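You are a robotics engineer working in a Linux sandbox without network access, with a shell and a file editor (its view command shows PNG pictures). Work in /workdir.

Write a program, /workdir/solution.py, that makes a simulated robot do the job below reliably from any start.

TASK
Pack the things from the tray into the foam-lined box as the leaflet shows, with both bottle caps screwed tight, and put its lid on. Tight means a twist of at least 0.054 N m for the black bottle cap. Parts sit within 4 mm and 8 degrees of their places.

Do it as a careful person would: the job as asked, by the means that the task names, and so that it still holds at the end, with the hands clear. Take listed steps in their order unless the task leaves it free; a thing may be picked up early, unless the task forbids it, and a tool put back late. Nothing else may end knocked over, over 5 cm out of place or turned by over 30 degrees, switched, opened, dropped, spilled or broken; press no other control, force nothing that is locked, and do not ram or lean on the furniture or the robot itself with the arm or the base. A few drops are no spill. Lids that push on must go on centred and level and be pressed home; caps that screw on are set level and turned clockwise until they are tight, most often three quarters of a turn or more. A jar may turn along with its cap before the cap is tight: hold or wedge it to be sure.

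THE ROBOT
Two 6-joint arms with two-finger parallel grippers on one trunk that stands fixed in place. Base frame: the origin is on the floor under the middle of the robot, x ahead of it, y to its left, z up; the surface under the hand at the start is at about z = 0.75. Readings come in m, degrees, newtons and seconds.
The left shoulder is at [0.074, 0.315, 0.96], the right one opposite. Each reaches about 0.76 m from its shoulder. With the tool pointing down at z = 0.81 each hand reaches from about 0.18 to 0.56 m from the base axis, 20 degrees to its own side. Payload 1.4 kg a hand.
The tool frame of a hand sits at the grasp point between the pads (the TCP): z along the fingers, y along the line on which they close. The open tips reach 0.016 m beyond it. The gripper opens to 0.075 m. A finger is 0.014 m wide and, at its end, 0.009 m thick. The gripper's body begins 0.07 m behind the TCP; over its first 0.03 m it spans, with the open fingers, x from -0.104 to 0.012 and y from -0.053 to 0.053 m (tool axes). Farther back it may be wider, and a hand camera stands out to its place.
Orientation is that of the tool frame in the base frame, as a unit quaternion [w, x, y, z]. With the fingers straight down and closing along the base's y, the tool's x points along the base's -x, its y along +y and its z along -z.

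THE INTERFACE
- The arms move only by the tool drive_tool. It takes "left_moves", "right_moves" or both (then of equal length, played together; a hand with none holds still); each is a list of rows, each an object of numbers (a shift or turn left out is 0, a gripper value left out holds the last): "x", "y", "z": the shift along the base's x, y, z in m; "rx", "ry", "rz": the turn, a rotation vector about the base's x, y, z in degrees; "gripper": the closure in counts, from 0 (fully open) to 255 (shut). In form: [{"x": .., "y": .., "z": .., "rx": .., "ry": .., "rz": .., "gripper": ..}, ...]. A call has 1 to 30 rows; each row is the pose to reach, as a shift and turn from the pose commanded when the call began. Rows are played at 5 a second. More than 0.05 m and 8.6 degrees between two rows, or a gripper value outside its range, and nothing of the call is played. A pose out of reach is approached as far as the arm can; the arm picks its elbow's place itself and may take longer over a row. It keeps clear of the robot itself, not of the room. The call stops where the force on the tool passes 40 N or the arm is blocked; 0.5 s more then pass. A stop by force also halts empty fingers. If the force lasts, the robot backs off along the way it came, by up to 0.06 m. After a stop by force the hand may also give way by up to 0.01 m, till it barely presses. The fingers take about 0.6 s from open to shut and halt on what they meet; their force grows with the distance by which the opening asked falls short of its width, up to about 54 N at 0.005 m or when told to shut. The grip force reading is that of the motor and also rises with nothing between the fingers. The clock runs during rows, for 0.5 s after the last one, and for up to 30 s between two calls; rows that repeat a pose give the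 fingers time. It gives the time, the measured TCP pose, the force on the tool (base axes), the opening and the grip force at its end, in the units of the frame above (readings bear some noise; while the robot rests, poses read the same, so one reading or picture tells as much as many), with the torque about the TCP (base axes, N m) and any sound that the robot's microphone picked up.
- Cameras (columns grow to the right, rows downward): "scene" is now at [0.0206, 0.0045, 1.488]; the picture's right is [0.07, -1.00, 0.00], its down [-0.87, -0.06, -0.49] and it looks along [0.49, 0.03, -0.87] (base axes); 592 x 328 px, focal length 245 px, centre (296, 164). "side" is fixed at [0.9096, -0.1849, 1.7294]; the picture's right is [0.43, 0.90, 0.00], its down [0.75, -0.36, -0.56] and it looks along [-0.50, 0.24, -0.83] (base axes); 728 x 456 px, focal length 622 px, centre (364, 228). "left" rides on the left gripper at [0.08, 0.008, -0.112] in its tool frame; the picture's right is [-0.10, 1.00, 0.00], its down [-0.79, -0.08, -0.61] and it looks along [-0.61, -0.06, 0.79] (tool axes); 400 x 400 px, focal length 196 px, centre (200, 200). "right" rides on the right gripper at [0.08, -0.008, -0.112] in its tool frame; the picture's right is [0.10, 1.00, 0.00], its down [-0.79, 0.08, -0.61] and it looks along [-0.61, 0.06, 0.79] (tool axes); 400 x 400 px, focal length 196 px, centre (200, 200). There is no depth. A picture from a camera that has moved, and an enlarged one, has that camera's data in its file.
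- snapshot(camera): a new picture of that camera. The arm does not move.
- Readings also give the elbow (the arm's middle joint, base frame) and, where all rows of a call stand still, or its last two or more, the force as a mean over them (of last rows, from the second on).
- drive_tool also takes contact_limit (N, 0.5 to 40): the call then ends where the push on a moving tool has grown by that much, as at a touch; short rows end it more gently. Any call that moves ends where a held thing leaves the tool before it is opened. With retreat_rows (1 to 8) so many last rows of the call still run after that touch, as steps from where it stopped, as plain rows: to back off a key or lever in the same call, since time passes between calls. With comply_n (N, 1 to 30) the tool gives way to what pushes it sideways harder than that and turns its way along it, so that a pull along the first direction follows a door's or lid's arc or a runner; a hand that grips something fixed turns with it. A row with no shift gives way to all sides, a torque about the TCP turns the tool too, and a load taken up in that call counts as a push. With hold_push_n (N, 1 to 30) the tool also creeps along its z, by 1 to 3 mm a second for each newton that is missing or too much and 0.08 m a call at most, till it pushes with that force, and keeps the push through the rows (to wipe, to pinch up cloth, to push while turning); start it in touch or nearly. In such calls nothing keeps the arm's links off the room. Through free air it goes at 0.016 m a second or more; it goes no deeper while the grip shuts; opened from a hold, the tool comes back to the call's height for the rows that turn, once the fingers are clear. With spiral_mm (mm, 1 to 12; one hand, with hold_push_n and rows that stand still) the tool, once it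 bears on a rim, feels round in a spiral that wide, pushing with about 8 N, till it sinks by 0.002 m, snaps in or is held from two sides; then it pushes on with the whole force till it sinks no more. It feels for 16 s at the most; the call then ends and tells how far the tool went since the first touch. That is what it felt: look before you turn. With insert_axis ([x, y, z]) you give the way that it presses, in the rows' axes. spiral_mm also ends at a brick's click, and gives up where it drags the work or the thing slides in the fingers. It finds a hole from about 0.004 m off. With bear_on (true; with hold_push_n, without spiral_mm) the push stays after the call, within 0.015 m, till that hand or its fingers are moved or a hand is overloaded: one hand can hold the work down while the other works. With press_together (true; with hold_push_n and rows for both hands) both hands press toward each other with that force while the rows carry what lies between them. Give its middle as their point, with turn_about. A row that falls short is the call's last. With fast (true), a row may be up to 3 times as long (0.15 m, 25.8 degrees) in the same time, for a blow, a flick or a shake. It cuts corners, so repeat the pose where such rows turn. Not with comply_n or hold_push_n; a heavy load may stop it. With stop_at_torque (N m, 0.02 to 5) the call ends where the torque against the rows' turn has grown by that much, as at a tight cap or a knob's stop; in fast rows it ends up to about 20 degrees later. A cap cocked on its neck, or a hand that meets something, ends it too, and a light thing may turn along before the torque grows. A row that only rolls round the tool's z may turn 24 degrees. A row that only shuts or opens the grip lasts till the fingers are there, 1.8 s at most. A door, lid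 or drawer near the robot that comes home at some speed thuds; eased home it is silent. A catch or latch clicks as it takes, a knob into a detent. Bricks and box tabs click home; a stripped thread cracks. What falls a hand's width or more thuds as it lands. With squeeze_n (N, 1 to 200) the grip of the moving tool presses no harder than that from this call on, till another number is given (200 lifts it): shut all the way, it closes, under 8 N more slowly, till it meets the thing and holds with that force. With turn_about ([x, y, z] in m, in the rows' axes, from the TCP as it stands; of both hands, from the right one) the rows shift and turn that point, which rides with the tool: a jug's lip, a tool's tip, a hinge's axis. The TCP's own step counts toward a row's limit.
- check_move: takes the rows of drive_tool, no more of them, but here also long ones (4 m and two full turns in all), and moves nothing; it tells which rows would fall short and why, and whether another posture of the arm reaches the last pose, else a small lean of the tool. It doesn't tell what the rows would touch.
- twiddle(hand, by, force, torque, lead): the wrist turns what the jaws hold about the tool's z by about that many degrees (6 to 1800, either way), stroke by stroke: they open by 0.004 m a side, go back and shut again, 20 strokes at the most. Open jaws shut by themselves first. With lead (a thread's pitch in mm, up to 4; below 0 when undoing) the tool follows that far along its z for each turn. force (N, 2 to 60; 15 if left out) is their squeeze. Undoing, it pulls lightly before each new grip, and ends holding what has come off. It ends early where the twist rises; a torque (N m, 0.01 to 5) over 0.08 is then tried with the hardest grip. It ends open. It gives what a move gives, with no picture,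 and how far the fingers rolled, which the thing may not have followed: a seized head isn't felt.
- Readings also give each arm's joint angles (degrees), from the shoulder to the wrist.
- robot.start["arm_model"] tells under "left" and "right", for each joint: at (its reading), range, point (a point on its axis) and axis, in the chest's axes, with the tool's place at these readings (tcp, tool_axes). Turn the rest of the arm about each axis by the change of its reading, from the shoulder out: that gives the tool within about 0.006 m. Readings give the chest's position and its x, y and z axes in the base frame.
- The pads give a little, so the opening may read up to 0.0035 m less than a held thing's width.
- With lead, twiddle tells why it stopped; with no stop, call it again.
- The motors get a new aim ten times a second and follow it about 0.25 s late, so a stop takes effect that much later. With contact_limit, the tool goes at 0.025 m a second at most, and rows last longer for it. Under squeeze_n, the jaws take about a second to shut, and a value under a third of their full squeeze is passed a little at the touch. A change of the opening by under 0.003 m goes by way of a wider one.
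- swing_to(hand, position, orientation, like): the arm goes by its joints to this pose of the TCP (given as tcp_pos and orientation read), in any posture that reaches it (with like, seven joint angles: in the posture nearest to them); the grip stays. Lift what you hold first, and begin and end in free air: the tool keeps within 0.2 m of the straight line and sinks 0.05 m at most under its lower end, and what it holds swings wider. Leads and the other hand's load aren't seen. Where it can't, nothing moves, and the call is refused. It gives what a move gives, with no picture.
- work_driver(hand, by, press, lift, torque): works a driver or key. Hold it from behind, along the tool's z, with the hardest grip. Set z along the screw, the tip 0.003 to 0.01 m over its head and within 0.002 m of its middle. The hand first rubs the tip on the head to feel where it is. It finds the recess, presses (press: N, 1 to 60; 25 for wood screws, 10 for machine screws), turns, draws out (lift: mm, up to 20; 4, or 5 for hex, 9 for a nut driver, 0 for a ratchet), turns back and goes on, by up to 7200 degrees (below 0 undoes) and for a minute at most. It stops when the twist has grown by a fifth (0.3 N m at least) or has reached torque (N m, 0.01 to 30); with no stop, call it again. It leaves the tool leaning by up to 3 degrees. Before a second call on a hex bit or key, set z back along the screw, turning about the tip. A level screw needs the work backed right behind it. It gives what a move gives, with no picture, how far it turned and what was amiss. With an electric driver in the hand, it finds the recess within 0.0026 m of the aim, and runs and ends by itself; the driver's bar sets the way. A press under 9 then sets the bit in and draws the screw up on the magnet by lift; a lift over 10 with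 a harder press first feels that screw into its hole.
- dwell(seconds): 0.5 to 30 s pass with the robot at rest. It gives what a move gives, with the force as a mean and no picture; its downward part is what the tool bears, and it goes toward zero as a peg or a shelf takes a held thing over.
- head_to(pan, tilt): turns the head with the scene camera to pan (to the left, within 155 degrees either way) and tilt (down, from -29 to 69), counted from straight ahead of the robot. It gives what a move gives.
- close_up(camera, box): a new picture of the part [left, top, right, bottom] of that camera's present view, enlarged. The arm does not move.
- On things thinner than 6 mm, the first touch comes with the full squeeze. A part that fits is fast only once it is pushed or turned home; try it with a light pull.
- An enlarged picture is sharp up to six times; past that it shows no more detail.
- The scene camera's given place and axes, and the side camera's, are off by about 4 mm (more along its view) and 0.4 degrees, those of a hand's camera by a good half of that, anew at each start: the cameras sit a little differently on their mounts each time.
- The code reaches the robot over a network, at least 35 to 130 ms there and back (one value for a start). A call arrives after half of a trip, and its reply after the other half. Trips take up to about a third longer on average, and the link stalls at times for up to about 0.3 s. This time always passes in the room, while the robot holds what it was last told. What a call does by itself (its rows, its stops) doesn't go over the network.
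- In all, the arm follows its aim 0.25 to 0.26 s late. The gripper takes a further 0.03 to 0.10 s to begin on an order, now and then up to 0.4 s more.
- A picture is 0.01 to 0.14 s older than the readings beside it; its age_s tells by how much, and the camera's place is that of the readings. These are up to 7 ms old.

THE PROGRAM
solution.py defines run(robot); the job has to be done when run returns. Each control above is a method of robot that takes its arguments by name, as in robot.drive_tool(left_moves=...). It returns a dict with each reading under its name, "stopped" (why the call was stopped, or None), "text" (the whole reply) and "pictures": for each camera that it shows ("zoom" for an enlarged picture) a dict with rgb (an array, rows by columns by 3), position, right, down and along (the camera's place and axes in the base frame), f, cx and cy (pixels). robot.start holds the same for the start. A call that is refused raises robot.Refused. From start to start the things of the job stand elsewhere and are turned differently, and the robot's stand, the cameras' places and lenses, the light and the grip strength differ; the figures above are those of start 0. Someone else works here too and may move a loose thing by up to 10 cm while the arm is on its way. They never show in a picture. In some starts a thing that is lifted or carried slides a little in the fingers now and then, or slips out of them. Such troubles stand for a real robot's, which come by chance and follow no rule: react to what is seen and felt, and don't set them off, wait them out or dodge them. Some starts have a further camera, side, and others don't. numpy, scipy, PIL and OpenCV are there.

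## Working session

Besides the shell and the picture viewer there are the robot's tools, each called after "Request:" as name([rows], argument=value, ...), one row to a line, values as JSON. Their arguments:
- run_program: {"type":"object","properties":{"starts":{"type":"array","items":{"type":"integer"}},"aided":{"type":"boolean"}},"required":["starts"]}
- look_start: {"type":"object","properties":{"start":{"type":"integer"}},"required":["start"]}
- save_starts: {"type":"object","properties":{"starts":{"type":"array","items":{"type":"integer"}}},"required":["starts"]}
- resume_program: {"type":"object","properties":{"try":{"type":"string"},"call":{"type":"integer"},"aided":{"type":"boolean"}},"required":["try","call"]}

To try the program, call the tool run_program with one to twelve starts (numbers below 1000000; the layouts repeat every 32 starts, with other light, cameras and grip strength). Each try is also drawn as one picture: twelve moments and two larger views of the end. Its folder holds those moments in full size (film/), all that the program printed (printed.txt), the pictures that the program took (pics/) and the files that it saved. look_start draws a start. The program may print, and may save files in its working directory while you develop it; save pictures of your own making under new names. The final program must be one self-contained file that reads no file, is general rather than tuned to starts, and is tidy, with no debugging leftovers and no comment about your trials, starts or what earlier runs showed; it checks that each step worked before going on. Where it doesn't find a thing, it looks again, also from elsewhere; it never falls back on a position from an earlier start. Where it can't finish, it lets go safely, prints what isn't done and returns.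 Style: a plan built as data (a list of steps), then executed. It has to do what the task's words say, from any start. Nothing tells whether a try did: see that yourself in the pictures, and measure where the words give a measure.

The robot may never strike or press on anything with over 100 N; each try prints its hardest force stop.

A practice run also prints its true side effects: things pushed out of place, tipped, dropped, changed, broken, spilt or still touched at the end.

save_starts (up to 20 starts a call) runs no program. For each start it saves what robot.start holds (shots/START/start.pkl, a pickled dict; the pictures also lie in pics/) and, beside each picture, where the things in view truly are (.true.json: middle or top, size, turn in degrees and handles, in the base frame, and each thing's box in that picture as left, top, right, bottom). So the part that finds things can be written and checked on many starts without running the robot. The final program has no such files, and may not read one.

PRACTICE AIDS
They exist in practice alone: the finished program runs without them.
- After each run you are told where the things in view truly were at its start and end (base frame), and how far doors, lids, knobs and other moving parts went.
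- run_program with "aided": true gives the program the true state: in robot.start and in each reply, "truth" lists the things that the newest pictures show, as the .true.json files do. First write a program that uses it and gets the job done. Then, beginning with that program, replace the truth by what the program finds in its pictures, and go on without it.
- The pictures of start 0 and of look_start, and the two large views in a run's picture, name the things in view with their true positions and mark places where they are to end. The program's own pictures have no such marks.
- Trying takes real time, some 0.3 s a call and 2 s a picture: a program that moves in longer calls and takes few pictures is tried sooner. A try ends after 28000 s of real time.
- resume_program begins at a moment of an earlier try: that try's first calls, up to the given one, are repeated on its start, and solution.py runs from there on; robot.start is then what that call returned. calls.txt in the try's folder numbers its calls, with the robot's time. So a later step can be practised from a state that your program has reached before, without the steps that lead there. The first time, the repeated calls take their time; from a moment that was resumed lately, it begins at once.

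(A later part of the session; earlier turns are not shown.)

```bash
cd /workdir; ls; wc -l src/*.py; cat src/10_geo.py src/20_shape.py src/30_cat.py
```

```text
__pycache__
build.py
dev.py
harness.py
k0.py
kit.py
lib.py
mont.py
pics
pnp.pkl
runs
sets.pkl
shots
solution.py
src
start0
t1.py
t10.py
t11.py
t12.py
t13.py
t2.py
t3.py
t4.py
t5.py
t6.py
t7.py
t8.py
t9.py
truth.py
v
v008.pkl
vis0.py
  155 src/10_geo.py
   98 src/20_shape.py
   81 src/30_cat.py
  227 src/40_see.py
   38 src/45_room.py
   83 src/50_arm.py
  148 src/55_move.py
  162 src/60_plan.py
   62 src/70_job.py
 1054 total
"""Packs the travel kit as its leaflet shows and closes the box.

The cameras find the box, the tray, the lid and every part by fitting shape models to
edges in the pictures. Each arm is first calibrated against the box. A planner picks
grasps, and resting places where a part has to change hands or be stood up.
Lengths are in metres and angles in radians, unless a name or a comment says otherwise.
"""
import itertools
from dataclasses import dataclass, field
from functools import cache

import cv2
import numpy as np
from scipy.ndimage import maximum_filter
from scipy.spatial import ConvexHull
from scipy.spatial.transform import Rotation

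MM = 1e-3
DEG = np.pi / 180
X, Y, Z = 0, 1, 2
TABLE_Z = 0.75


class Trouble(Exception):
    """A step did not work."""


# ---------------------------------------------------------------- poses (4 x 4 matrices)

def turn(axis, angle):
    """Turn about one axis; an array of angles gives an array of poses."""
    angle = np.asarray(angle, float)
    pose = np.zeros(angle.shape + (4, 4))
    i, j = (axis + 1) % 3, (axis + 2) % 3
    pose[..., axis, axis] = pose[..., 3, 3] = 1
    pose[..., i, i] = pose[..., j, j] = np.cos(angle)
    pose[..., j, i] = np.sin(angle)
    pose[..., i, j] = -np.sin(angle)
    return pose


def shift(x=0.0, y=0.0, z=0.0):
    """Translation; arrays give an array of poses."""
    point = np.stack(np.broadcast_arrays(x, y, z), -1)
    pose = np.tile(np.eye(4), point.shape[:-1] + (1, 1))
    pose[..., :3, 3] = point
    return pose


def to_pose(step):
    """Pose from a rotation vector and a translation."""
    pose = shift(*step[3:])
    pose[:3, :3] = Rotation.from_rotvec(step[:3]).as_matrix()
    return pose


def to_step(pose):
    """Rotation vector and translation of a pose."""
    return np.concatenate([Rotation.from_matrix(pose[..., :3, :3]).as_rotvec(), pose[..., :3, 3]], -1)


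def inverse(pose):
    return np.linalg.inv(pose)


def apply(pose, points):
    return np.asarray(points) @ np.swapaxes(pose[..., :3, :3], -1, -2) + pose[..., None, :3, 3]


def standing(x, y, z, yaw):
    return shift(x, y, z) @ turn(Z, yaw)


def yaw_of(pose):
    return np.arctan2(pose[..., 1, 0], pose[..., 0, 0])


def gap(a, b):
    """Distance and angle between two poses."""
    step = to_step(inverse(a) @ b)
    return np.linalg.norm(step[3:]), np.linalg.norm(step[:3])


def blend(a, b, part):
    """The pose that lies the given part of the way from a to b."""
    pose = a @ to_pose(to_step(inverse(a) @ b) * part)
    return pose


def unit(vectors):
    vectors = np.asarray(vectors, float)
    return vectors / np.maximum(np.linalg.norm(vectors, axis=-1, keepdims=True), 1e-12)


def spread(turns_deg, shifts_mm):
    """Standard deviations of a pose, in its own axes."""
    return np.r_[np.broadcast_to(turns_deg, 3) * DEG, np.broadcast_to(shifts_mm, 3) * MM] + 1e-7


# ---------------------------------------------------------------- kinematics

SHOULDER = {'left': shift(0.06, 0.3, 0.96), 'right': shift(0.06, -0.3, 0.96)}
POINT_DOWN = turn(Y, np.pi)
JOINT_AXES = (Z, Y, Y, Y, X, Z)
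LINKS = (shift(0.02), shift(z=0.264), shift(0.245, 0, 0.06), shift(z=-0.074), shift(),
         shift(-0.044, 0, -0.1663) @ POINT_DOWN)
JOINT_LOW = np.array([-148, -88, -88, -178, -88, -118]) * DEG
JOINT_HIGH = np.array([148, 118, 85, -2, 88, 118]) * DEG


def link_frames(joints):
    """The frame behind each joint and, last, the tool; all in the shoulder's frame."""
    frames, pose = [], np.eye(4)
    for i, (axis, link) in enumerate(zip(JOINT_AXES, LINKS)):
        frames.append(pose @ turn(axis, joints[..., i]))
        pose = frames[-1] @ link
    return frames + [pose]


def forward(joints):
    return link_frames(joints)[-1]


def backward(tool):
    """Joint angles for tool poses in the shoulder's frame; NaN where out of reach."""
    hand = tool @ inverse(LINKS[5])
    wrist = hand[..., :3, 3]
    swing = np.arctan2(wrist[..., 1], wrist[..., 0])
    m = turn(Z, -swing) @ hand
    pitch = np.arctan2(m[..., 0, 2], m[..., 2, 2])
    out = np.hypot(wrist[..., 0], wrist[..., 1]) - 0.02 + 0.074 * np.sin(pitch)
    up = wrist[..., 2] + 0.074 * np.cos(pitch)
    upper, fore = 0.264, np.hypot(0.245, 0.06)
    cosine = (out ** 2 + up ** 2 - upper ** 2 - fore ** 2) / (2 * upper * fore)
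    bend = np.where(abs(cosine) <= 1, np.arccos(np.clip(cosine, -1, 1)), np.nan)
    lift = np.arctan2(out, up) - np.arctan2(fore * np.sin(bend), upper + fore * np.cos(bend))
    elbow = bend - np.arctan2(0.245, 0.06)
    return np.stack([swing, lift, elbow, pitch - lift - elbow, -np.arcsin(np.clip(m[..., 1, 2], -1, 1)),
                     np.arctan2(m[..., 1, 0], m[..., 1, 1])], -1)


def weight_torques(joints):
    """Torque of the arm's own weight about each joint."""
    frames = link_frames(joints)
    at = [frame[..., :3, 3] for frame in frames]
    hand = (frames[6] @ [-0.04, 0, -0.09, 1])[..., :3]
    masses = [(1.3, (at[1] + at[2]) / 2), (1.0, (at[2] + at[3]) / 2), (0.4, (at[3] + at[4]) / 2), (0.35, at[4]),
              (0.6, hand)]
    torques = []
    for i, axis in enumerate(JOINT_AXES):
        lever = sum(mass * (place - at[i]) for mass, place in masses[max(i - 1, 0):])
        torques.append((np.cross(lever, [0, 0, -9.81]) * frames[i][..., :3, axis]).sum(-1))
    return np.stack(torques, -1)


# ---------------------------------------------------------------- shapes (given in mm)

class Solid:
    """A convex body: the hull of some corners, grown by a rounding radius."""

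    def __init__(self, corners, radius=0.0):
        self.corners = np.asarray(corners, float) * MM
        self.radius = radius * MM
        self.hull = ConvexHull(self.corners)
        self.planes = np.unique(self.hull.equations.round(6), axis=0)
        self.middle = (self.corners.min(0) + self.corners.max(0)) / 2
        self.half = np.ptp(self.corners, axis=0) / 2 + self.radius
        self.reach = np.linalg.norm(self.corners - self.middle, axis=1).max() + self.radius

    def edges(self):
        """Each edge as its two ends, the normals of its two faces and the radius."""
        faces, normals = self.hull.simplices, self.hull.equations[:, :3]
        for i, neighbours in enumerate(self.hull.neighbors):
            for j in neighbours[neighbours > i]:
                if normals[i] @ normals[j] < 0.9999:
                    a, b = self.corners[np.intersect1d(faces[i], faces[j])]
                    yield a, b, normals[i], normals[j], self.radius

    def hides(self, points, eye, margin):
        """Which of the sight lines from the points to the eye pass through the body."""
        sight = eye - points
        depth = points @ self.planes[:, :3].T + self.planes[:, 3] - margin - self.radius * (1 if margin > 0 else 0.55)
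        rate = sight @ self.planes[:, :3].T
        crossing = -depth / np.where(abs(rate) < 1e-12, 1e-12, rate)
        enter = np.where(rate <= -1e-12, crossing, 0).max(1)
        leave = np.where(rate > -1e-12, crossing, 1).min(1)
        return np.maximum(enter, 0) < np.minimum(leave, 1)


def block(width, depth, bottom, top, x=0.0, y=0.0, radius=0.0):
    return Solid([(x + i * (width / 2 - radius), y + j * (depth / 2 - radius), z)
                  for i in (-1, 1) for j in (-1, 1) for z in (bottom + radius, top - radius)], radius)


def oblong(width, depth, z, x=0.0, y=0.0):
    return [(x + i * width / 2, y + j * depth / 2, z) for i, j in ((-1, -1), (1, -1), (1, 1), (-1, 1))]


def ring(diameter, z, x=0.0, y=0.0, sides=24):
    return [(x + diameter / 2 * np.cos(a), y + diameter / 2 * np.sin(a), z)
            for a in (np.arange(sides) + 0.5) * 2 * np.pi / sides]


def drum(diameter, bottom, top, radius=0.0):
    return Solid(ring(diameter - 2 * radius, bottom + radius) + ring(diameter - 2 * radius, top - radius), radius)


def outline(corners):
    """The edges of a closed line drawn on a flat face, anticlockwise as seen from outside."""
    corners = np.asarray(corners, float) * MM
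    normal = unit(np.cross(corners[1] - corners[0], corners[2] - corners[1]))
    return [(a, b, normal, normal, 0.0) for a, b in zip(corners, np.roll(corners, -1, 0))]


def labels(width, bottom, top, depth):
    """The outlines of a label on the front face and of one on the back face."""
    return [edge for side in (-1, 1)
            for edge in outline([(-side * x, side * depth / 2, z)
                                 for x, z, _ in oblong(width, top - bottom, 0, y=(top + bottom) / 2)])]


class Shape:
    """The solids of a thing, with points along its marks and, if bare, along the solids' own edges."""

    def __init__(self, solids, marks=(), spacing=2.0, bare=True):
        self.solids = solids
        rows = []
        for a, b, first, second, radius in [*marks, *(edge for solid in solids if bare for edge in solid.edges())]:
            length = np.linalg.norm(b - a)
            count = max(1, int(length / (spacing * MM)))
            for part in (np.arange(count) + 0.5) / count:
                rows.append(np.r_[a + part * (b - a), (b - a) / length, first, second, radius])
        rows = np.array(rows)
        self.points, self.along, self.first, self.second, self.radius = np.split(rows, [3, 6, 9, 12], 1)
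        self.low = np.min([solid.corners.min(0) - solid.radius for solid in solids], 0)
        self.high = np.max([solid.corners.max(0) + solid.radius for solid in solids], 0)
        self.middle = (self.low + self.high) / 2
        self.size = self.high - self.low

    def contour(self, eye):
        """The edge points that face an eye (in the shape's frame), and which of them are on the outline."""
        sight = unit(eye - self.points)
        first, second = (self.first * sight).sum(1), (self.second * sight).sum(1)
        rim = (first > 0) != (second > 0)
        bend = (self.first * self.second).sum(1)
        crease = (np.minimum(first, second) > 0.12) & ((bend < 0.7) | (bend > 0.9999))
        outward = self.first + self.second
        across = unit(np.cross(self.along, sight))
        across *= np.sign((across * outward).sum(1))[:, None]
        points = self.points + self.radius * np.where(rim[:, None], across, unit(outward))
        return points, np.flatnonzero(rim | crease), rim


# ---------------------------------------------------------------- the kit

FOAM_TOP, POCKET_FLOOR, BOX_TOP = 30, 10, 90
POCKETS = {  # middle and size in the box's frame; round ones have no depth
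    'left battery': (-77, 61, 105, 25), 'soap': (0, 61, 36, 22), 'right battery': (77, 61, 105, 25),
    'adaptor': (-98, 5, 62, 32), 'heater': (-33, 5, 52, 29), 'charger': (15.5, 5, 29, 29),
    'white reel': (58, 5, 40, 20), 'red reel': (107, 5, 40, 20),
    'plasters': (-105, -55, 42, 20), 'white tube': (-58, -55, 24, 0), 'brown bottle': (-18, -55, 26, 26),
    'teal bottle': (18, -55, 26, 26), 'green tube': (56, -55, 24, 0), 'cotton buds': (90, -55, 20, 28),
    'thread': (119, -55, 22, 22)}


def box_shape(filled=(), spacing=4.0):
    edges = outline(oblong(276, 196, BOX_TOP)) + outline(oblong(270, 190, BOX_TOP))
    for name, (x, y, width, depth) in POCKETS.items():
        edges += outline(oblong(18, 8, FOAM_TOP + 0.3, x, y + (depth or width) / 2 + 7))
        if name not in filled:
            edges += outline(oblong(width, depth, FOAM_TOP, x, y) if depth else ring(width, FOAM_TOP, x, y, 16))
    walls = [block(276, 3, 0, BOX_TOP, y=y) for y in (-96.5, 96.5)]
    walls += [block(3, 196, 0, BOX_TOP, x=x) for x in (-136.5, 136.5)]
    return Shape(walls + [block(270, 190, 0, FOAM_TOP)], edges, spacing, bare=False)


def rounded(width, depth, z, radius):
    return [(x + radius * np.cos(a), y + radius * np.sin(a), z)
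            for k, (x, y, _) in enumerate(oblong(width - 2 * radius, depth - 2 * radius, z))
            for a in np.linspace(k - 2, k - 1, 4) * np.pi / 2]


TRAY = Shape([block(340, 300, 0, 4)] + [block(340, 5, 0, 11, y=y) for y in (-147.5, 147.5)]
             + [block(5, 300, 0, 11, x=x) for x in (-167.5, 167.5)], outline(rounded(340, 300, 10, 14)), 6, bare=False)
LID = Shape([block(285, 205, 0, 28), block(44, 14, 24, 46, radius=3)], outline(oblong(72, 26, 29)), 4)
BOX = Shape([block(276, 196, 0, BOX_TOP)])


def bottle():
    return Shape([block(24, 24, 0, 52, radius=2.8), drum(14, 51, 63, 0.7)],
                 outline(ring(10.3, 63)) + labels(16.2, 25.3, 45.6, 24))


def plug(width, depth, height, radius, marks=()):
    prongs = [block(1.4, 6.3, height - 1, height + 16, x=x) for x in (-6.4, 6.4)]
    return Shape([block(width, depth, 0, height, radius=radius)] + prongs, marks)


def reel():
    flanges = [block(38, 18, z, z + 5, radius=1.6) for z in (0, 49)]
    plugs = [block(13.6, 8, 52, 60, x=x, radius=1) for x in (-9, 9)]
    return Shape(flanges + [block(35, 15, 0, 54, radius=3)] + plugs)


def tube():
    crimp = [(x * 1.5, y * 0.065, z) for x, y, z in ring(20, 76)]
    return Shape([drum(21.7, 0, 17), Solid(ring(21.7, 17) + crimp)])


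def carton(width, depth, height):
    return Shape([block(width, depth, 0, height)])


SLITS = [edge for k in range(4) for edge in labels(28.4, 22.1 + 6.3 * k, 24.2 + 6.3 * k, 27)]
SHAPES = {
    'teal bottle': bottle(), 'brown bottle': bottle(), 'cap': Shape([drum(20, 0, 13, 0.7)]),
    'soap': carton(34, 20, 56), 'battery': Shape([block(103, 23, 0, 66, radius=2.3)], labels(66.4, 24.5, 61.2, 23)),
    'charger': plug(27, 27, 40, 2.6), 'heater': plug(50, 27, 56, 7, SLITS), 'adaptor': plug(60, 30, 46, 2.7),
    'red reel': reel(), 'white reel': reel(), 'green tube': tube(), 'white tube': tube(),
    'thread': carton(20, 20, 46), 'cotton buds': carton(18, 26, 72), 'plasters': carton(40, 18, 50), 'lid': LID}


@cache
def hand_solids(opening_mm):
    """The fingers and the body of a hand, in the tool's frame."""
    levels = [(16, -5, 7, 5), (-13, -34, 8, 9), (-48, -76, 11, 23)]  # z, back edge, front edge, thickness
    fingers = [Solid([(x, side * (opening_mm / 2 + t), z) for z, back, front, thick in pair
                      for x in (back, front) for t in (0, thick)])
               for side in (-1, 1) for pair in zip(levels, levels[1:])]
    roots = block(116, opening_mm + 48, -70, -48, x=-46)
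    return fingers + [roots, block(116, 108, -105, -68, x=-46), block(70, 70, -200, -105, x=-44),
                      block(100, 40, -138, -108, x=50)]
```

```bash
cd /workdir; cat src/40_see.py src/45_room.py
```

```text
# ---------------------------------------------------------------- pictures and model fitting

def camera_pose(picture):
    pose = shift(*picture['position'])
    pose[:3, :3] = Rotation.from_matrix(np.c_[picture['right'], picture['down'], picture['along']]).as_matrix()
    return pose


class View:
    """A picture with its camera's pose, and what of the robot stands in its way."""

    def __init__(self, picture, pose=None, blockers=()):
        self.rgb = np.asarray(picture['rgb'], np.uint8)
        self.focal = float(picture['f'])
        self.centre = np.array([picture['cx'], picture['cy']], float) - 0.5
        self.pose = camera_pose(picture) if pose is None else pose
        self.blockers = list(blockers)
        self.contrast = 8 * np.log(cv2.GaussianBlur(self.rgb.astype(np.float32), (0, 0), 0.6) + 50)

    def project(self, points):
        local = apply(inverse(self.pose), points)
        return local[..., :2] / np.maximum(local[..., 2:], 1e-3) * self.focal + self.centre

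    def sees(self, points, blockers=(), margin=1 * MM):
        """Which points lie in the picture and are not behind a (pose, solids) blocker."""
        pixels = self.project(points)
        seen = (pixels > 3).all(1) & (pixels < np.array(self.rgb.shape[1::-1]) - 4).all(1)
        for pose, solids in [*self.blockers, *blockers]:
            if seen.any():
                local = apply(inverse(pose), np.vstack([points[seen], self.pose[:3, 3]]))
                seen[seen] = ~hidden(local[:-1], local[-1], solids, margin)
        return seen

    def edge_peaks(self, pixels, normals, reach):
        """Offsets and strengths of the edges that cross short lines through the pixels."""
        offsets = np.arange(-reach - 1, reach + 1.01, 0.5)
        lines = pixels[:, None] + offsets[:, None] * normals[:, None]
        sideways = (normals[:, ::-1] * [1, -1])[:, None] * (1.0 if self.focal < 500 else 2.0)
        profile = sum(sample(self.contrast, lines + k * sideways, cv2.INTER_CUBIC) for k in (-1, 0, 1)) / 3
        slope = np.linalg.norm(profile[:, 2:] - profile[:, :-2], axis=2)
        before, here, after = slope[:, :-2], slope[:, 1:-1], slope[:, 2:]
        place = offsets[2:-2] + 0.25 * (before - after) / np.minimum(before - 2 * here + after, -1e-6)
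        peak = (here > before) & (here >= after)
        return np.where(peak, place, 0), np.where(peak, here ** 2 / (here ** 2 + 0.15), 0)


def sample(image, pixels, how=cv2.INTER_LINEAR):
    pixels = np.clip(pixels, -10, 30000).astype(np.float32)
    return cv2.remap(image, pixels[..., 0], pixels[..., 1], how, borderMode=cv2.BORDER_REPLICATE)


def hidden(points, eye, solids, margin):
    sight = unit(points - eye)
    result = np.zeros(len(points), bool)
    for solid in solids:
        offset = solid.middle - eye
        near = offset @ offset - (sight @ offset) ** 2 < (solid.reach + abs(margin)) ** 2
        if near.any():
            result[near] |= solid.hides(points[near], eye, margin)
    return result


def visible_edges(shape, pose, view, blockers=()):
    """The edge points of a shape that a view shows, with their directions (both in its frame) and worth."""
    eye = (inverse(pose) @ view.pose)[:3, 3]
    points, index, rim = shape.contour(eye)
    index = index[view.sees(apply(pose, points[index]), blockers)]
    index = index[~hidden(points[index], eye, shape.solids, -0.3 * MM)]
    sharp = rim[index] | (shape.radius[index, 0] < 1 * MM)
    return points[index], shape.along[index], np.where(sharp, 1.0, 0.3)


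def edge_geometry(points, along, pose, view):
    """Pixels and picture normals of edge points, and how a small step of the pose moves them along those."""
    relative = inverse(view.pose) @ pose
    local, direction = apply(relative, points), along @ relative[:3, :3].T
    flat = local[:, :2] / local[:, 2:]
    normals = unit(direction[:, :2] - flat * direction[:, 2:])[:, ::-1] * [-1, 1]
    by_shift = view.focal / local[:, 2:] * np.c_[normals, -(normals * flat).sum(1)] @ relative[:3, :3]
    return flat * view.focal + view.centre, normals, np.c_[np.cross(points, by_shift), by_shift]


@dataclass
class Fit:
    pose: np.ndarray
    support: float      # the share of the edge points in view that lie on an edge of the picture
    count: int          # how many edge points were in view
    information: np.ndarray


def pixels_per_metre(shape, pose, view):
    return view.focal / np.linalg.norm(apply(pose, shape.middle)[0] - view.pose[:3, 3])


def refine(shape, start, views, sigma, slack, blockers=(), expected=None, grain=0.1 * MM):
    """Moves a shape onto the nearest edges in the views, sought within some slack at first and a grain at last.

    The pose is held to the expected one (the start, if none is given) by the standard deviations sigma.
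    """
    pose, expected = start, start if expected is None else expected
    scales = [pixels_per_metre(shape, start, view) for view in views]
    edges = [visible_edges(shape, pose, view, blockers) for view in views]
    if not any(len(worth) for _, _, worth in edges):
        return Fit(start, 0.0, 0, np.zeros((6, 6)))
    finest = max(grain, 0.6 / max(scales))
    for width in [*np.geomspace(max(slack, finest), finest, 2 + int(2.5 * np.log(max(slack / finest, 1)))), finest]:
        rows = [match_edges(*edge, pose, view, max(width * scale, 0.6))
                for edge, view, scale in zip(edges, views, scales) if len(edge[0])]
        slopes, offsets, strengths, worth = (np.concatenate(column) for column in zip(*rows))
        strain, change = to_step(inverse(expected) @ pose), np.zeros(6)
        for _ in range(3):
            weights = worth * strengths / (1 + (offsets - slopes @ change) ** 2) ** 2 / 4
            information = slopes.T * weights @ slopes
            change = np.linalg.solve(information + np.diag(sigma ** -2), slopes.T * weights @ offsets - strain / sigma ** 2)
        pose = pose @ to_pose(change)
    support = np.average(strengths * np.exp(-(offsets - slopes @ change) ** 2 / 8), weights=worth)
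    return Fit(pose, support, len(worth), information)


def match_edges(points, along, worth, pose, view, width):
    """For each edge point the likeliest edge within about width pixels, in units of that width."""
    pixels, normals, slopes = edge_geometry(points, along, pose, view)
    offsets, strengths = view.edge_peaks(pixels, normals, int(2 * width + 1.5))
    best = np.arange(len(pixels)), (strengths * np.exp(-offsets ** 2 / (2 * (width + 0.5) ** 2))).argmax(1)
    return slopes / width, offsets[best] / width, strengths[best], worth


def fit(shape, expected, views, sigma, blockers=(), grain=0.1 * MM, tries=3):
    """The pose that suits the views best, of those that lie within a few sigma of the expected one."""
    bins, rows = 49, []
    for view in views:
        points, along, worth = visible_edges(shape, expected, view, blockers)
        if len(points):
            pick = slice(None, None, 1 + len(points) * len(views) // 300)
            pixels, normals, slopes = edge_geometry(points[pick], along[pick], expected, view)
            reach = int(np.clip(3 * np.linalg.norm(slopes * sigma, axis=1).max(), 6, 120))
            offsets, strengths = view.edge_peaks(pixels, normals, reach)
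            cell, profiles = 2 * reach / (bins - 1), np.zeros((len(pixels), bins), np.float32)
            np.maximum.at(profiles, (np.arange(len(pixels))[:, None], np.rint(offsets / cell).astype(int) + bins // 2),
                          strengths * worth[pick, None])
            rows.append((slopes * sigma / cell, profiles))
    if not rows:
        return Fit(expected, 0.0, 0, np.zeros((6, 6)))
    slopes, profiles = (np.concatenate(column) for column in zip(*rows))
    random = np.random.default_rng(0)
    steps = 1.2 * random.standard_normal((1500, 6))
    for blur, jitter in ((1.6, 0.3), (1.0, 0.15), (0.6, 0.0)):
        bumps = np.max([np.roll(profiles, k, 1) * np.exp(-k * k / (2 * blur ** 2)) for k in range(-3, 4)], 0)
        bumps = bumps - 0.5 * bumps.mean(1, keepdims=True)
        index = np.rint(steps @ slopes.T).astype(int).clip(-(bins // 2), bins // 2) + bins // 2
        score = bumps[np.arange(len(bumps)), index].mean(1) - 0.004 * (steps ** 2).sum(1)
        steps = steps[np.argsort(-score)[:100]]
        steps = np.repeat(steps, 10, 0) + jitter * random.standard_normal((1000, 6)) if jitter else steps
    found = []
    while len(steps) and len(found) < tries:
        slack = np.linalg.norm(sigma * np.r_[[np.linalg.norm(shape.size) / 2] * 3, 1, 1, 1]) / 8
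        found.append(refine(shape, expected @ to_pose(steps[0] * sigma), views, sigma, slack, blockers, expected, grain))
        steps = steps[np.sqrt((((steps - steps[0]) @ slopes.T) ** 2).mean(1)) > 1.2]
    return max(found, key=lambda one: one.support - 0.004 * ((to_step(inverse(expected) @ one.pose) / sigma) ** 2).sum())


def edge_maps(image, blur):
    """How clearly each pixel lies on an edge, for eight directions of the edge's normal."""
    dx, dy = cv2.Sobel(image, -1, 1, 0) / 8, cv2.Sobel(image, -1, 0, 1) / 8
    xx, xy, yy = (cv2.transform(product, np.ones((1, 3))) for product in (dx * dx, dx * dy, dy * dy))
    angles = np.arange(8) * np.pi / 8
    slopes = [np.sqrt(abs(c * c * xx + 2 * c * s * xy + s * s * yy)) for c, s in zip(np.cos(angles), np.sin(angles))]
    clear = [np.maximum(slopes[k] - slopes[k - 4], 0) for k in range(8)]
    return np.array([cv2.GaussianBlur((edge / (edge + 0.4)).astype(np.float32), (0, 0), blur) for edge in clear])


def direction_bins(normals):
    return np.round(np.arctan2(normals[:, 1], normals[:, 0]) / np.pi * 8).astype(int) % 8


def correlate(maps, layers, cells, reach):
    """Mean of the maps under a pattern of cells, for each shift of the pattern within reach (in x and y)."""
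    (nx, ny), total = reach, 0
    for layer, (x, y) in zip(layers, np.round(cells).astype(int)):
        total = total + maps[layer][y - ny:y + ny + 1, x - nx:x + nx + 1]
    return total / len(layers)


def peaks(scores, count, apart):
    """Indices of the highest local maxima."""
    tops = np.argwhere(scores >= maximum_filter(scores, apart, mode='nearest'))
    return tops[np.argsort(-scores[tuple(tops.T)], kind='stable')[:count]]


def sweep(shape, view, middle, reach, yaws, cell, count):
    """The likeliest poses of an upright shape within reach of a point, judged by its upper edges."""
    upper = np.maximum(shape.first[:, 2], shape.second[:, 2]) > 0.99
    points, along = shape.points[upper], shape.along[upper]
    heights, layer = np.unique(points[:, 2].round(3), return_inverse=True)
    reach = (np.array(reach) / cell).astype(int)
    half = reach + int(np.linalg.norm(points[:, :2], axis=1).max() / cell) + 2
    xs, ys = np.meshgrid(*(middle[i] + np.arange(-half[i], half[i] + 1) * cell for i in (X, Y)))
    planes = [view.project(np.dstack([xs, ys, np.full_like(xs, middle[Z] + height)])) for height in heights]
    maps = np.concatenate([edge_maps(sample(view.contrast, plane), 1.0) for plane in planes])
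    scores = []
    for yaw in yaws:
        normals = apply(turn(Z, yaw + np.pi / 2), along)
        cells = apply(turn(Z, yaw), points)[:, :2] / cell + half
        scores.append(correlate(maps, layer * 8 + direction_bins(normals), cells, reach))
    return [standing(middle[X] + (i - reach[X]) * cell, middle[Y] + (j - reach[Y]) * cell, middle[Z], yaws[k])
            for k, j, i in peaks(np.array(scores), count, 5)]


def align(shape, pose, view, reach, blockers=()):
    """Fits a shape in a view whose camera may point well off: by reach pixels, and rolled."""
    maps = np.pad(edge_maps(view.contrast, 1.2), ((0, 0), (reach, reach), (reach, reach)))
    guesses = []
    for roll, closer in itertools.product((-7, -3.5, 0, 3.5, 7), (-10, 0, 10)):
        relative = shift(z=closer * MM) @ turn(Z, roll * DEG) @ inverse(view.pose) @ pose
        points, along, _ = visible_edges(shape, view.pose @ relative, view, blockers)
        if len(points) < 20:
            continue
        pixels, normals, _ = edge_geometry(points[::2], along[::2], view.pose @ relative, view)
        scores = correlate(maps, direction_bins(normals), pixels + reach, (reach, reach))
        moved = np.array(np.unravel_index(scores.argmax(), scores.shape))[::-1] - reach
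        before, after = (unit(np.r_[(pixels.mean(0) + d - view.centre) / view.focal, 1]) for d in (0, moved))
        guesses.append((scores.max(), view.pose @ to_pose(np.r_[np.cross(before, after), 0, 0, 0]) @ relative))
    guesses.sort(key=lambda guess: -guess[0])
    fits = [refine(shape, guess, [view], spread(10, 40), 5 * MM, blockers) for _, guess in guesses[:3]]
    return max(fits, key=lambda found: found.support, default=Fit(pose, 0.0, 0, np.zeros((6, 6))))


# ---------------------------------------------------------------- keeping clear of things

@cache
def directions(solid):
    """The distinct directions of a solid's faces and of its edges."""
    def distinct(vectors):
        same = abs(vectors @ vectors.T) > 0.999
        return vectors[~np.tril(same, -1).any(1)]
    return distinct(solid.planes[:, :3]), distinct(unit([b - a for a, b, *_ in solid.edges()]))


def separation(solid, poses, half):
    """The widest gap along any axis between a solid, at each pose, and a block about the origin."""
    faces, edges = (vectors @ np.swapaxes(poses[:, :3, :3], 1, 2) for vectors in directions(solid))
    crossed = np.cross(edges[:, :, None], np.eye(3)).reshape(len(poses), -1, 3)
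    axes = unit(np.concatenate([np.broadcast_to(np.eye(3), (len(poses), 3, 3)), faces, crossed + [0, 0, 1e-9]], 1))
    extent = axes @ np.swapaxes(apply(poses, solid.corners), 1, 2)
    return (np.maximum(extent.min(2), -extent.max(2)) - abs(axes) @ half).max(1) - solid.radius


def clearance(solids, poses, obstacles, enough=0.03):
    """The least distance from solids, at each of the poses, to the bounds of (pose, solids) obstacles."""
    poses = np.asarray(poses).reshape(-1, 4, 4)
    least = np.full(len(poses), enough)
    blocks = [(pose @ shift(*solid.middle), solid.half) for pose, group in obstacles for solid in group]
    if not blocks or not len(poses):
        return least
    into, halves = inverse(np.array([pose for pose, _ in blocks])), np.array([half for _, half in blocks])
    for solid in solids:
        middles = apply(into, apply(poses, solid.middle)[:, 0])
        bounds = np.linalg.norm(np.maximum(abs(middles) - halves[:, None], 0), axis=2) - solid.reach
        for i in np.argsort(bounds.min(1)):
            near = (bounds[i] < least) & (least > 0)
            if near.any():
                least[near] = np.minimum(least[near], separation(solid, into[i] @ poses[near], halves[i]))
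    return least
```

```bash
cd /workdir; cat src/50_arm.py src/55_move.py
```

```text
# ---------------------------------------------------------------- the arms

OFFSET, BASE, MOUNT, SAG, PLAY = slice(0, 6), slice(6, 12), slice(12, 18), slice(18, 24), slice(24, 30)
USUAL_ERRORS = np.r_[np.zeros(7), -0.7, np.zeros(10), 0, 0.05, 0.1, 0.45, 1.05, 0,
                     -0.12, -0.05, -0.03, -0.03, -0.04, -0.08] * DEG
ERROR_SIGMA = np.r_[np.array([0.7, 0.7, 1, 4, 3, 4]) * DEG, spread(0.4, (15, 6, 6)), spread(0.25, 2.5),
                    np.array([0.01, 0.04, 0.06, 0.25, 0.25, 0.1, 0.04, 0.02, 0.03, 0.03, 0.04, 0.06]) * DEG]
PICTURE_SIGMA = spread(0.08, 0.4)


class ArmModel:
    """Where the tool and its camera truly are at given joint readings."""

    def __init__(self, side, mount):
        self.shoulder, self.mount = SHOULDER[side], mount
        self.errors = USUAL_ERRORS.copy()
        self.covariance = np.diag(ERROR_SIGMA ** 2)
        self.sightings = []

    def tool(self, joints, heading=0.0, errors=None):
        errors = self.errors if errors is None else errors
        true = joints + errors[OFFSET] + errors[SAG] * weight_torques(joints) + errors[PLAY] * heading
        return self.shoulder @ to_pose(errors[BASE]) @ forward(true)

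    def camera_in_tool(self, errors=None):
        return self.mount @ to_pose((self.errors if errors is None else errors)[MOUNT])

    def joints(self, tool):
        """The readings at which the tool is truly at these poses."""
        joints = backward(inverse(self.shoulder @ to_pose(self.errors[BASE])) @ tool) - self.errors[OFFSET]
        return joints - self.errors[SAG] * weight_torques(joints)

    def leeway(self, tool):
        """The angle by which the joints stay inside their limits; negative where a pose can't be reached."""
        true = backward(inverse(self.shoulder @ to_pose(self.errors[BASE])) @ tool)
        low, high = true - np.maximum(self.errors[OFFSET], 0), true - np.minimum(self.errors[OFFSET], 0)
        limits = np.minimum(low - JOINT_LOW, JOINT_HIGH - high).min(-1)
        elbow_bent, off_body = (low[..., 2] + 68 * DEG) / 2, low[..., 1] + 32 * DEG
        return np.nan_to_num(np.min([limits, elbow_bent, off_body], 0), nan=-1.0)

    def learn(self, joints, heading, camera, found, landmark):
        """Takes in a fit of a landmark, seen by a camera that was thought to be at the given pose."""
        seen = inverse(camera) @ found.pose
        back = inverse(seen)
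        lever = np.block([[back[:3, :3], np.zeros((3, 3))], [np.cross(back[:3, 3], back[:3, :3].T).T, back[:3, :3]]])
        noise = lever * PICTURE_SIGMA ** 2 @ lever.T + inverse(found.information + np.diag(spread(20, 100) ** -2))
        self.sightings.append((joints, heading, seen, np.linalg.cholesky(inverse(noise)).T, landmark))

    def solve(self):
        """Fits the errors to all sightings and gives each one's misfit, in standard deviations."""
        joints, headings, seen, weights, landmarks = map(np.array, zip(*self.sightings))

        def misfit(errors):
            camera = self.tool(joints, headings, errors) @ self.camera_in_tool(errors)
            return (weights @ to_step(inverse(camera @ seen) @ landmarks)[..., None])[..., 0]

        for step in range(6):
            residual = misfit(self.errors)
            slopes = np.stack([(misfit(self.errors + 1e-6 * e) - residual) / 1e-6 for e in np.eye(30)], -1)
            size = np.sqrt((residual ** 2).mean(1))
            trust = np.repeat(1 / (1 + (size / max(2, 2 * np.median(size))) ** 2) ** 2, 6)
            slopes = slopes.reshape(-1, 30)
            self.covariance = inverse(slopes.T * trust @ slopes + np.diag(ERROR_SIGMA ** -2))
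            pull = slopes.T * trust @ residual.ravel() + (self.errors - USUAL_ERRORS) / ERROR_SIGMA ** 2
            self.errors = self.errors - self.covariance @ pull
        return size


def read_pose(reply, side):
    w, x, y, z = reply[side + '_orientation']
    pose = shift(*reply[side + '_tcp_pos'])
    pose[:3, :3] = Rotation.from_quat([x, y, z, w]).as_matrix()
    return pose


def read_joints(reply, side):
    joints = backward(inverse(SHOULDER[side]) @ read_pose(reply, side))
    if np.isnan(joints).any():
        q, sign = reply[side + '_joint angles'], 1 if side == 'left' else -1
        joints = np.array([-sign * q[0], q[1], q[3] - 90, q[4] - 90, sign * (q[5] - 90), sign * q[6]]) * DEG
    return joints


def attitude(shoulder, x, y, z, lean, sideways, roll):
    """Tool poses at these points, leaning away from the shoulder and to the side, and rolled."""
    bearing = np.arctan2(y - shoulder[1, 3], x - shoulder[0, 3])
    return shift(x, y, z) @ turn(Z, bearing) @ turn(Y, -lean) @ turn(X, sideways) @ turn(Z, roll) @ POINT_DOWN


def subdivide(waypoints, pace=1.0):
    """Joint angles along straight legs between the waypoints, in steps that one row can take."""
    path = []
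    for a, b in zip(waypoints, waypoints[1:]):
        steps = np.diff(forward(np.linspace(a, b, 21)), axis=0)
        shifts = np.linalg.norm(steps[:, :3, 3], axis=1).max() / 0.045
        turns = np.linalg.norm(steps[:, :3, :3], axis=(1, 2)).max() / np.sqrt(2) / (8 * DEG)
        path += list(np.linspace(a, b, int(20 * max(shifts, turns) / pace) + 2)[1:])


class Arm:
    """Moves one arm to true poses and takes pictures with its camera."""

    def __init__(self, robot, side):
        self.robot, self.side = robot, side
        mount = inverse(read_pose(robot.start, side)) @ camera_pose(robot.start['pictures'][side])
        self.model = ArmModel(side, mount)
        self.joints = read_joints(robot.start, side)
        self.aim = self.joints.copy()
        self.heading = np.zeros(6)
        self.rest = np.array([55 if side == 'left' else -55, 4, 14, -33, 0, 0]) * DEG
        self.load = []  # solids that the hand carries, as (pose in the tool's frame, solids)
        self.read(robot.start)

    def read(self, reply):
        joints = read_joints(reply, self.side)
        self.heading = np.clip(self.heading + (joints - self.joints) / (0.15 * DEG), -1, 1)
        self.joints = joints
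        self.opening = reply[self.side + '_opening']
        self.force = np.array(reply[self.side + '_ft_force'])
        self.torque = np.array(reply[self.side + '_ft_torque'])

    @property
    def tool(self):
        return self.model.tool(self.joints, self.heading)

    def hand(self):
        return hand_solids(round(self.opening / MM))

    def drive(self, path, opening=None, **options):
        """Aims the joints at each row of the path in turn; gives the reason if the arm was stopped."""
        for first in range(0, len(path), 30):
            part = path[first:first + 30]
            before, poses = forward(self.aim), forward(np.array(part))
            turns = to_step(poses @ inverse(before))[:, :3] / DEG
            rows = [dict(zip(('x', 'y', 'z', 'rx', 'ry', 'rz'), map(float, row)))
                    for row in np.c_[poses[:, :3, 3] - before[:3, 3], turns]]
            if opening is not None:
                rows[0]['gripper'] = float(np.clip(255 * (1 - opening / 0.075), 0, 255))
            reply = self.robot.drive_tool(**{self.side + '_moves': rows}, **options)
            self.heading = np.where(abs(last := part[-1] - [self.aim, *part][-2]) > 0.5 * DEG, np.sign(last), self.heading)
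            heading, self.aim = self.heading, np.array(part[-1])
            self.read(reply)
            self.heading = np.where(abs(last) > 0.5 * DEG, heading, self.heading)
            if reply['stopped'] or 'out of reach' in reply['text']:
                self.aim = self.joints.copy()
                return reply['stopped'] or 'out of reach'
        return None

    def room(self, tools, obstacles, enough=0.03):
        """The clearance of the hand and its load at each of the tool poses."""
        return np.min([clearance(solids, tools @ pose, obstacles, enough)
                       for pose, solids in [(np.eye(4), self.hand()), *self.load]], 0)

    def above(self, tools, height):
        """The tool poses raised by some height; where that is out of reach, leaning out just enough."""
        tools = shift(z=height) @ tools
        bearing = np.arctan2(*(tools[..., :2, 3] - self.model.shoulder[:2, 3]).T[::-1])
        pivot = shift(*tools[..., :3, 3].T) @ turn(Z, bearing)
        result = tools
        for lean in np.arange(2, 250 * np.max(height), 2) * DEG:
            short = self.model.leeway(result) < 2 * DEG
            if not short.any():
                break
            result = np.where(short[..., None, None], pivot @ turn(Y, -lean) @ inverse(pivot) @ tools, result)
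        return result

    def raised(self, joints, level):
        """Joint angles that lift the tool to some level, if it is lower and that can be reached."""
        tool = self.model.tool(joints)
        tool = self.above(tool, max(level - tool[2, 3], 0))
        return self.model.joints(tool) if self.model.leeway(tool) > 0 else joints

    def travel(self, goal, obstacles, opening=None, margin=0.02):
        """Goes to a tool pose, or to given joint angles, by a way that is clear."""
        start, end = self.aim, goal if goal.ndim == 1 else self.model.joints(goal)
        if np.isnan(end).any():
            raise Trouble('a pose is out of reach')
        needed = min(margin, 0.8 * self.room(self.model.tool(np.array([start, end])), obstacles).min())
        tucked = [np.r_[joints[0], self.rest[1:5], joints[5]] for joints in (start, end)]
        ways = [[]]
        for height in (0.88, 0.92, 0.96):
            up, over = self.raised(start, height), self.raised(end, height)
            ways += [[up], [over], [up, over]]
        ways += [[up, tucked[0], over], [up, tucked[1], over], [up, *tucked, over]]
        for way in ways:
            tools = self.model.tool(subdivide([start, *way, end], 0.4))
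            if self.room(tools, obstacles, margin).min() >= needed:
                stopped = self.drive(subdivide([start, *way, end]), opening)
                if stopped:
                    raise Trouble(f'the {self.side} arm was stopped: {stopped}')
                return
        raise Trouble(f'the {self.side} arm has no clear way')

    def look(self, points=None, border=0.01):
        """A picture from the hand's camera; with points, enlarged to show them and a border."""
        pose = self.tool @ self.model.camera_in_tool()
        if points is None:
            picture = self.robot.snapshot(camera=self.side)['pictures'][self.side]
        else:
            whole = View(self.robot.start['pictures'][self.side], pose)
            width = whole.rgb.shape[1]
            pixels = whole.project(points).clip(0, width)
            distance = np.linalg.norm(np.mean(points, 0) - pose[:3, 3])
            size = int(np.clip(np.ptp(pixels, axis=0).max() + 2 * border * whole.focal / distance, width / 5, width))
            left, top = np.clip((pixels.min(0) + pixels.max(0) - size) / 2, 0, width - size).astype(int).tolist()
            box = [left, top, left + size, top + size]
            picture = self.robot.close_up(camera=self.side, box=box)['pictures']['zoom']
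        return View(picture, pose, [(self.tool, self.hand()[:6])])

    def vantage(self, points, angles, heights, obstacles, margin, leeway):
        """A tool pose with the given lean, sideways lean and roll from which the points show best."""
        middle = points.mean(0)
        offsets = np.arange(-0.33, 0.331, 0.03)
        x, y, z = (axis.ravel() for axis in np.meshgrid(middle[0] + offsets, middle[1] + offsets, heights))
        tools = attitude(self.model.shoulder, x, y, z, *(np.array(angles) * DEG))
        wrists = apply(tools, (-0.044, 0, -0.1663))[:, 0]
        ahead = np.linalg.norm(wrists[:, :2] - self.model.shoulder[:2, 3], axis=1) > 0.2
        tools = tools[(self.model.leeway(tools) > leeway) & ahead & (np.minimum(x, wrists[:, 0]) > 0.18)]
        cameras = tools @ self.model.camera_in_tool()
        local = apply(inverse(cameras), points)
        u, v = abs(local[..., 0] / local[..., 2]), local[..., 1] / local[..., 2]
        free = np.min([0.95 - u, v + 0.95, 0.35 - v, u - v - 0.2, local[..., 2]], 0)
        distance = np.linalg.norm(local, axis=2)
        steepness = (cameras[:, None, 2, 3] - points[:, 2]) / distance
        score = (np.clip(free / 0.15, 0, 1) * steepness ** 2 / np.sqrt(distance)).sum(1)
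        best = np.argsort(-score)[:200]
        clear = best[(score[best] > 0) & (self.room(tools[best], obstacles, margin) >= margin)]
        return tools[clear[0]] if len(clear) else None
```

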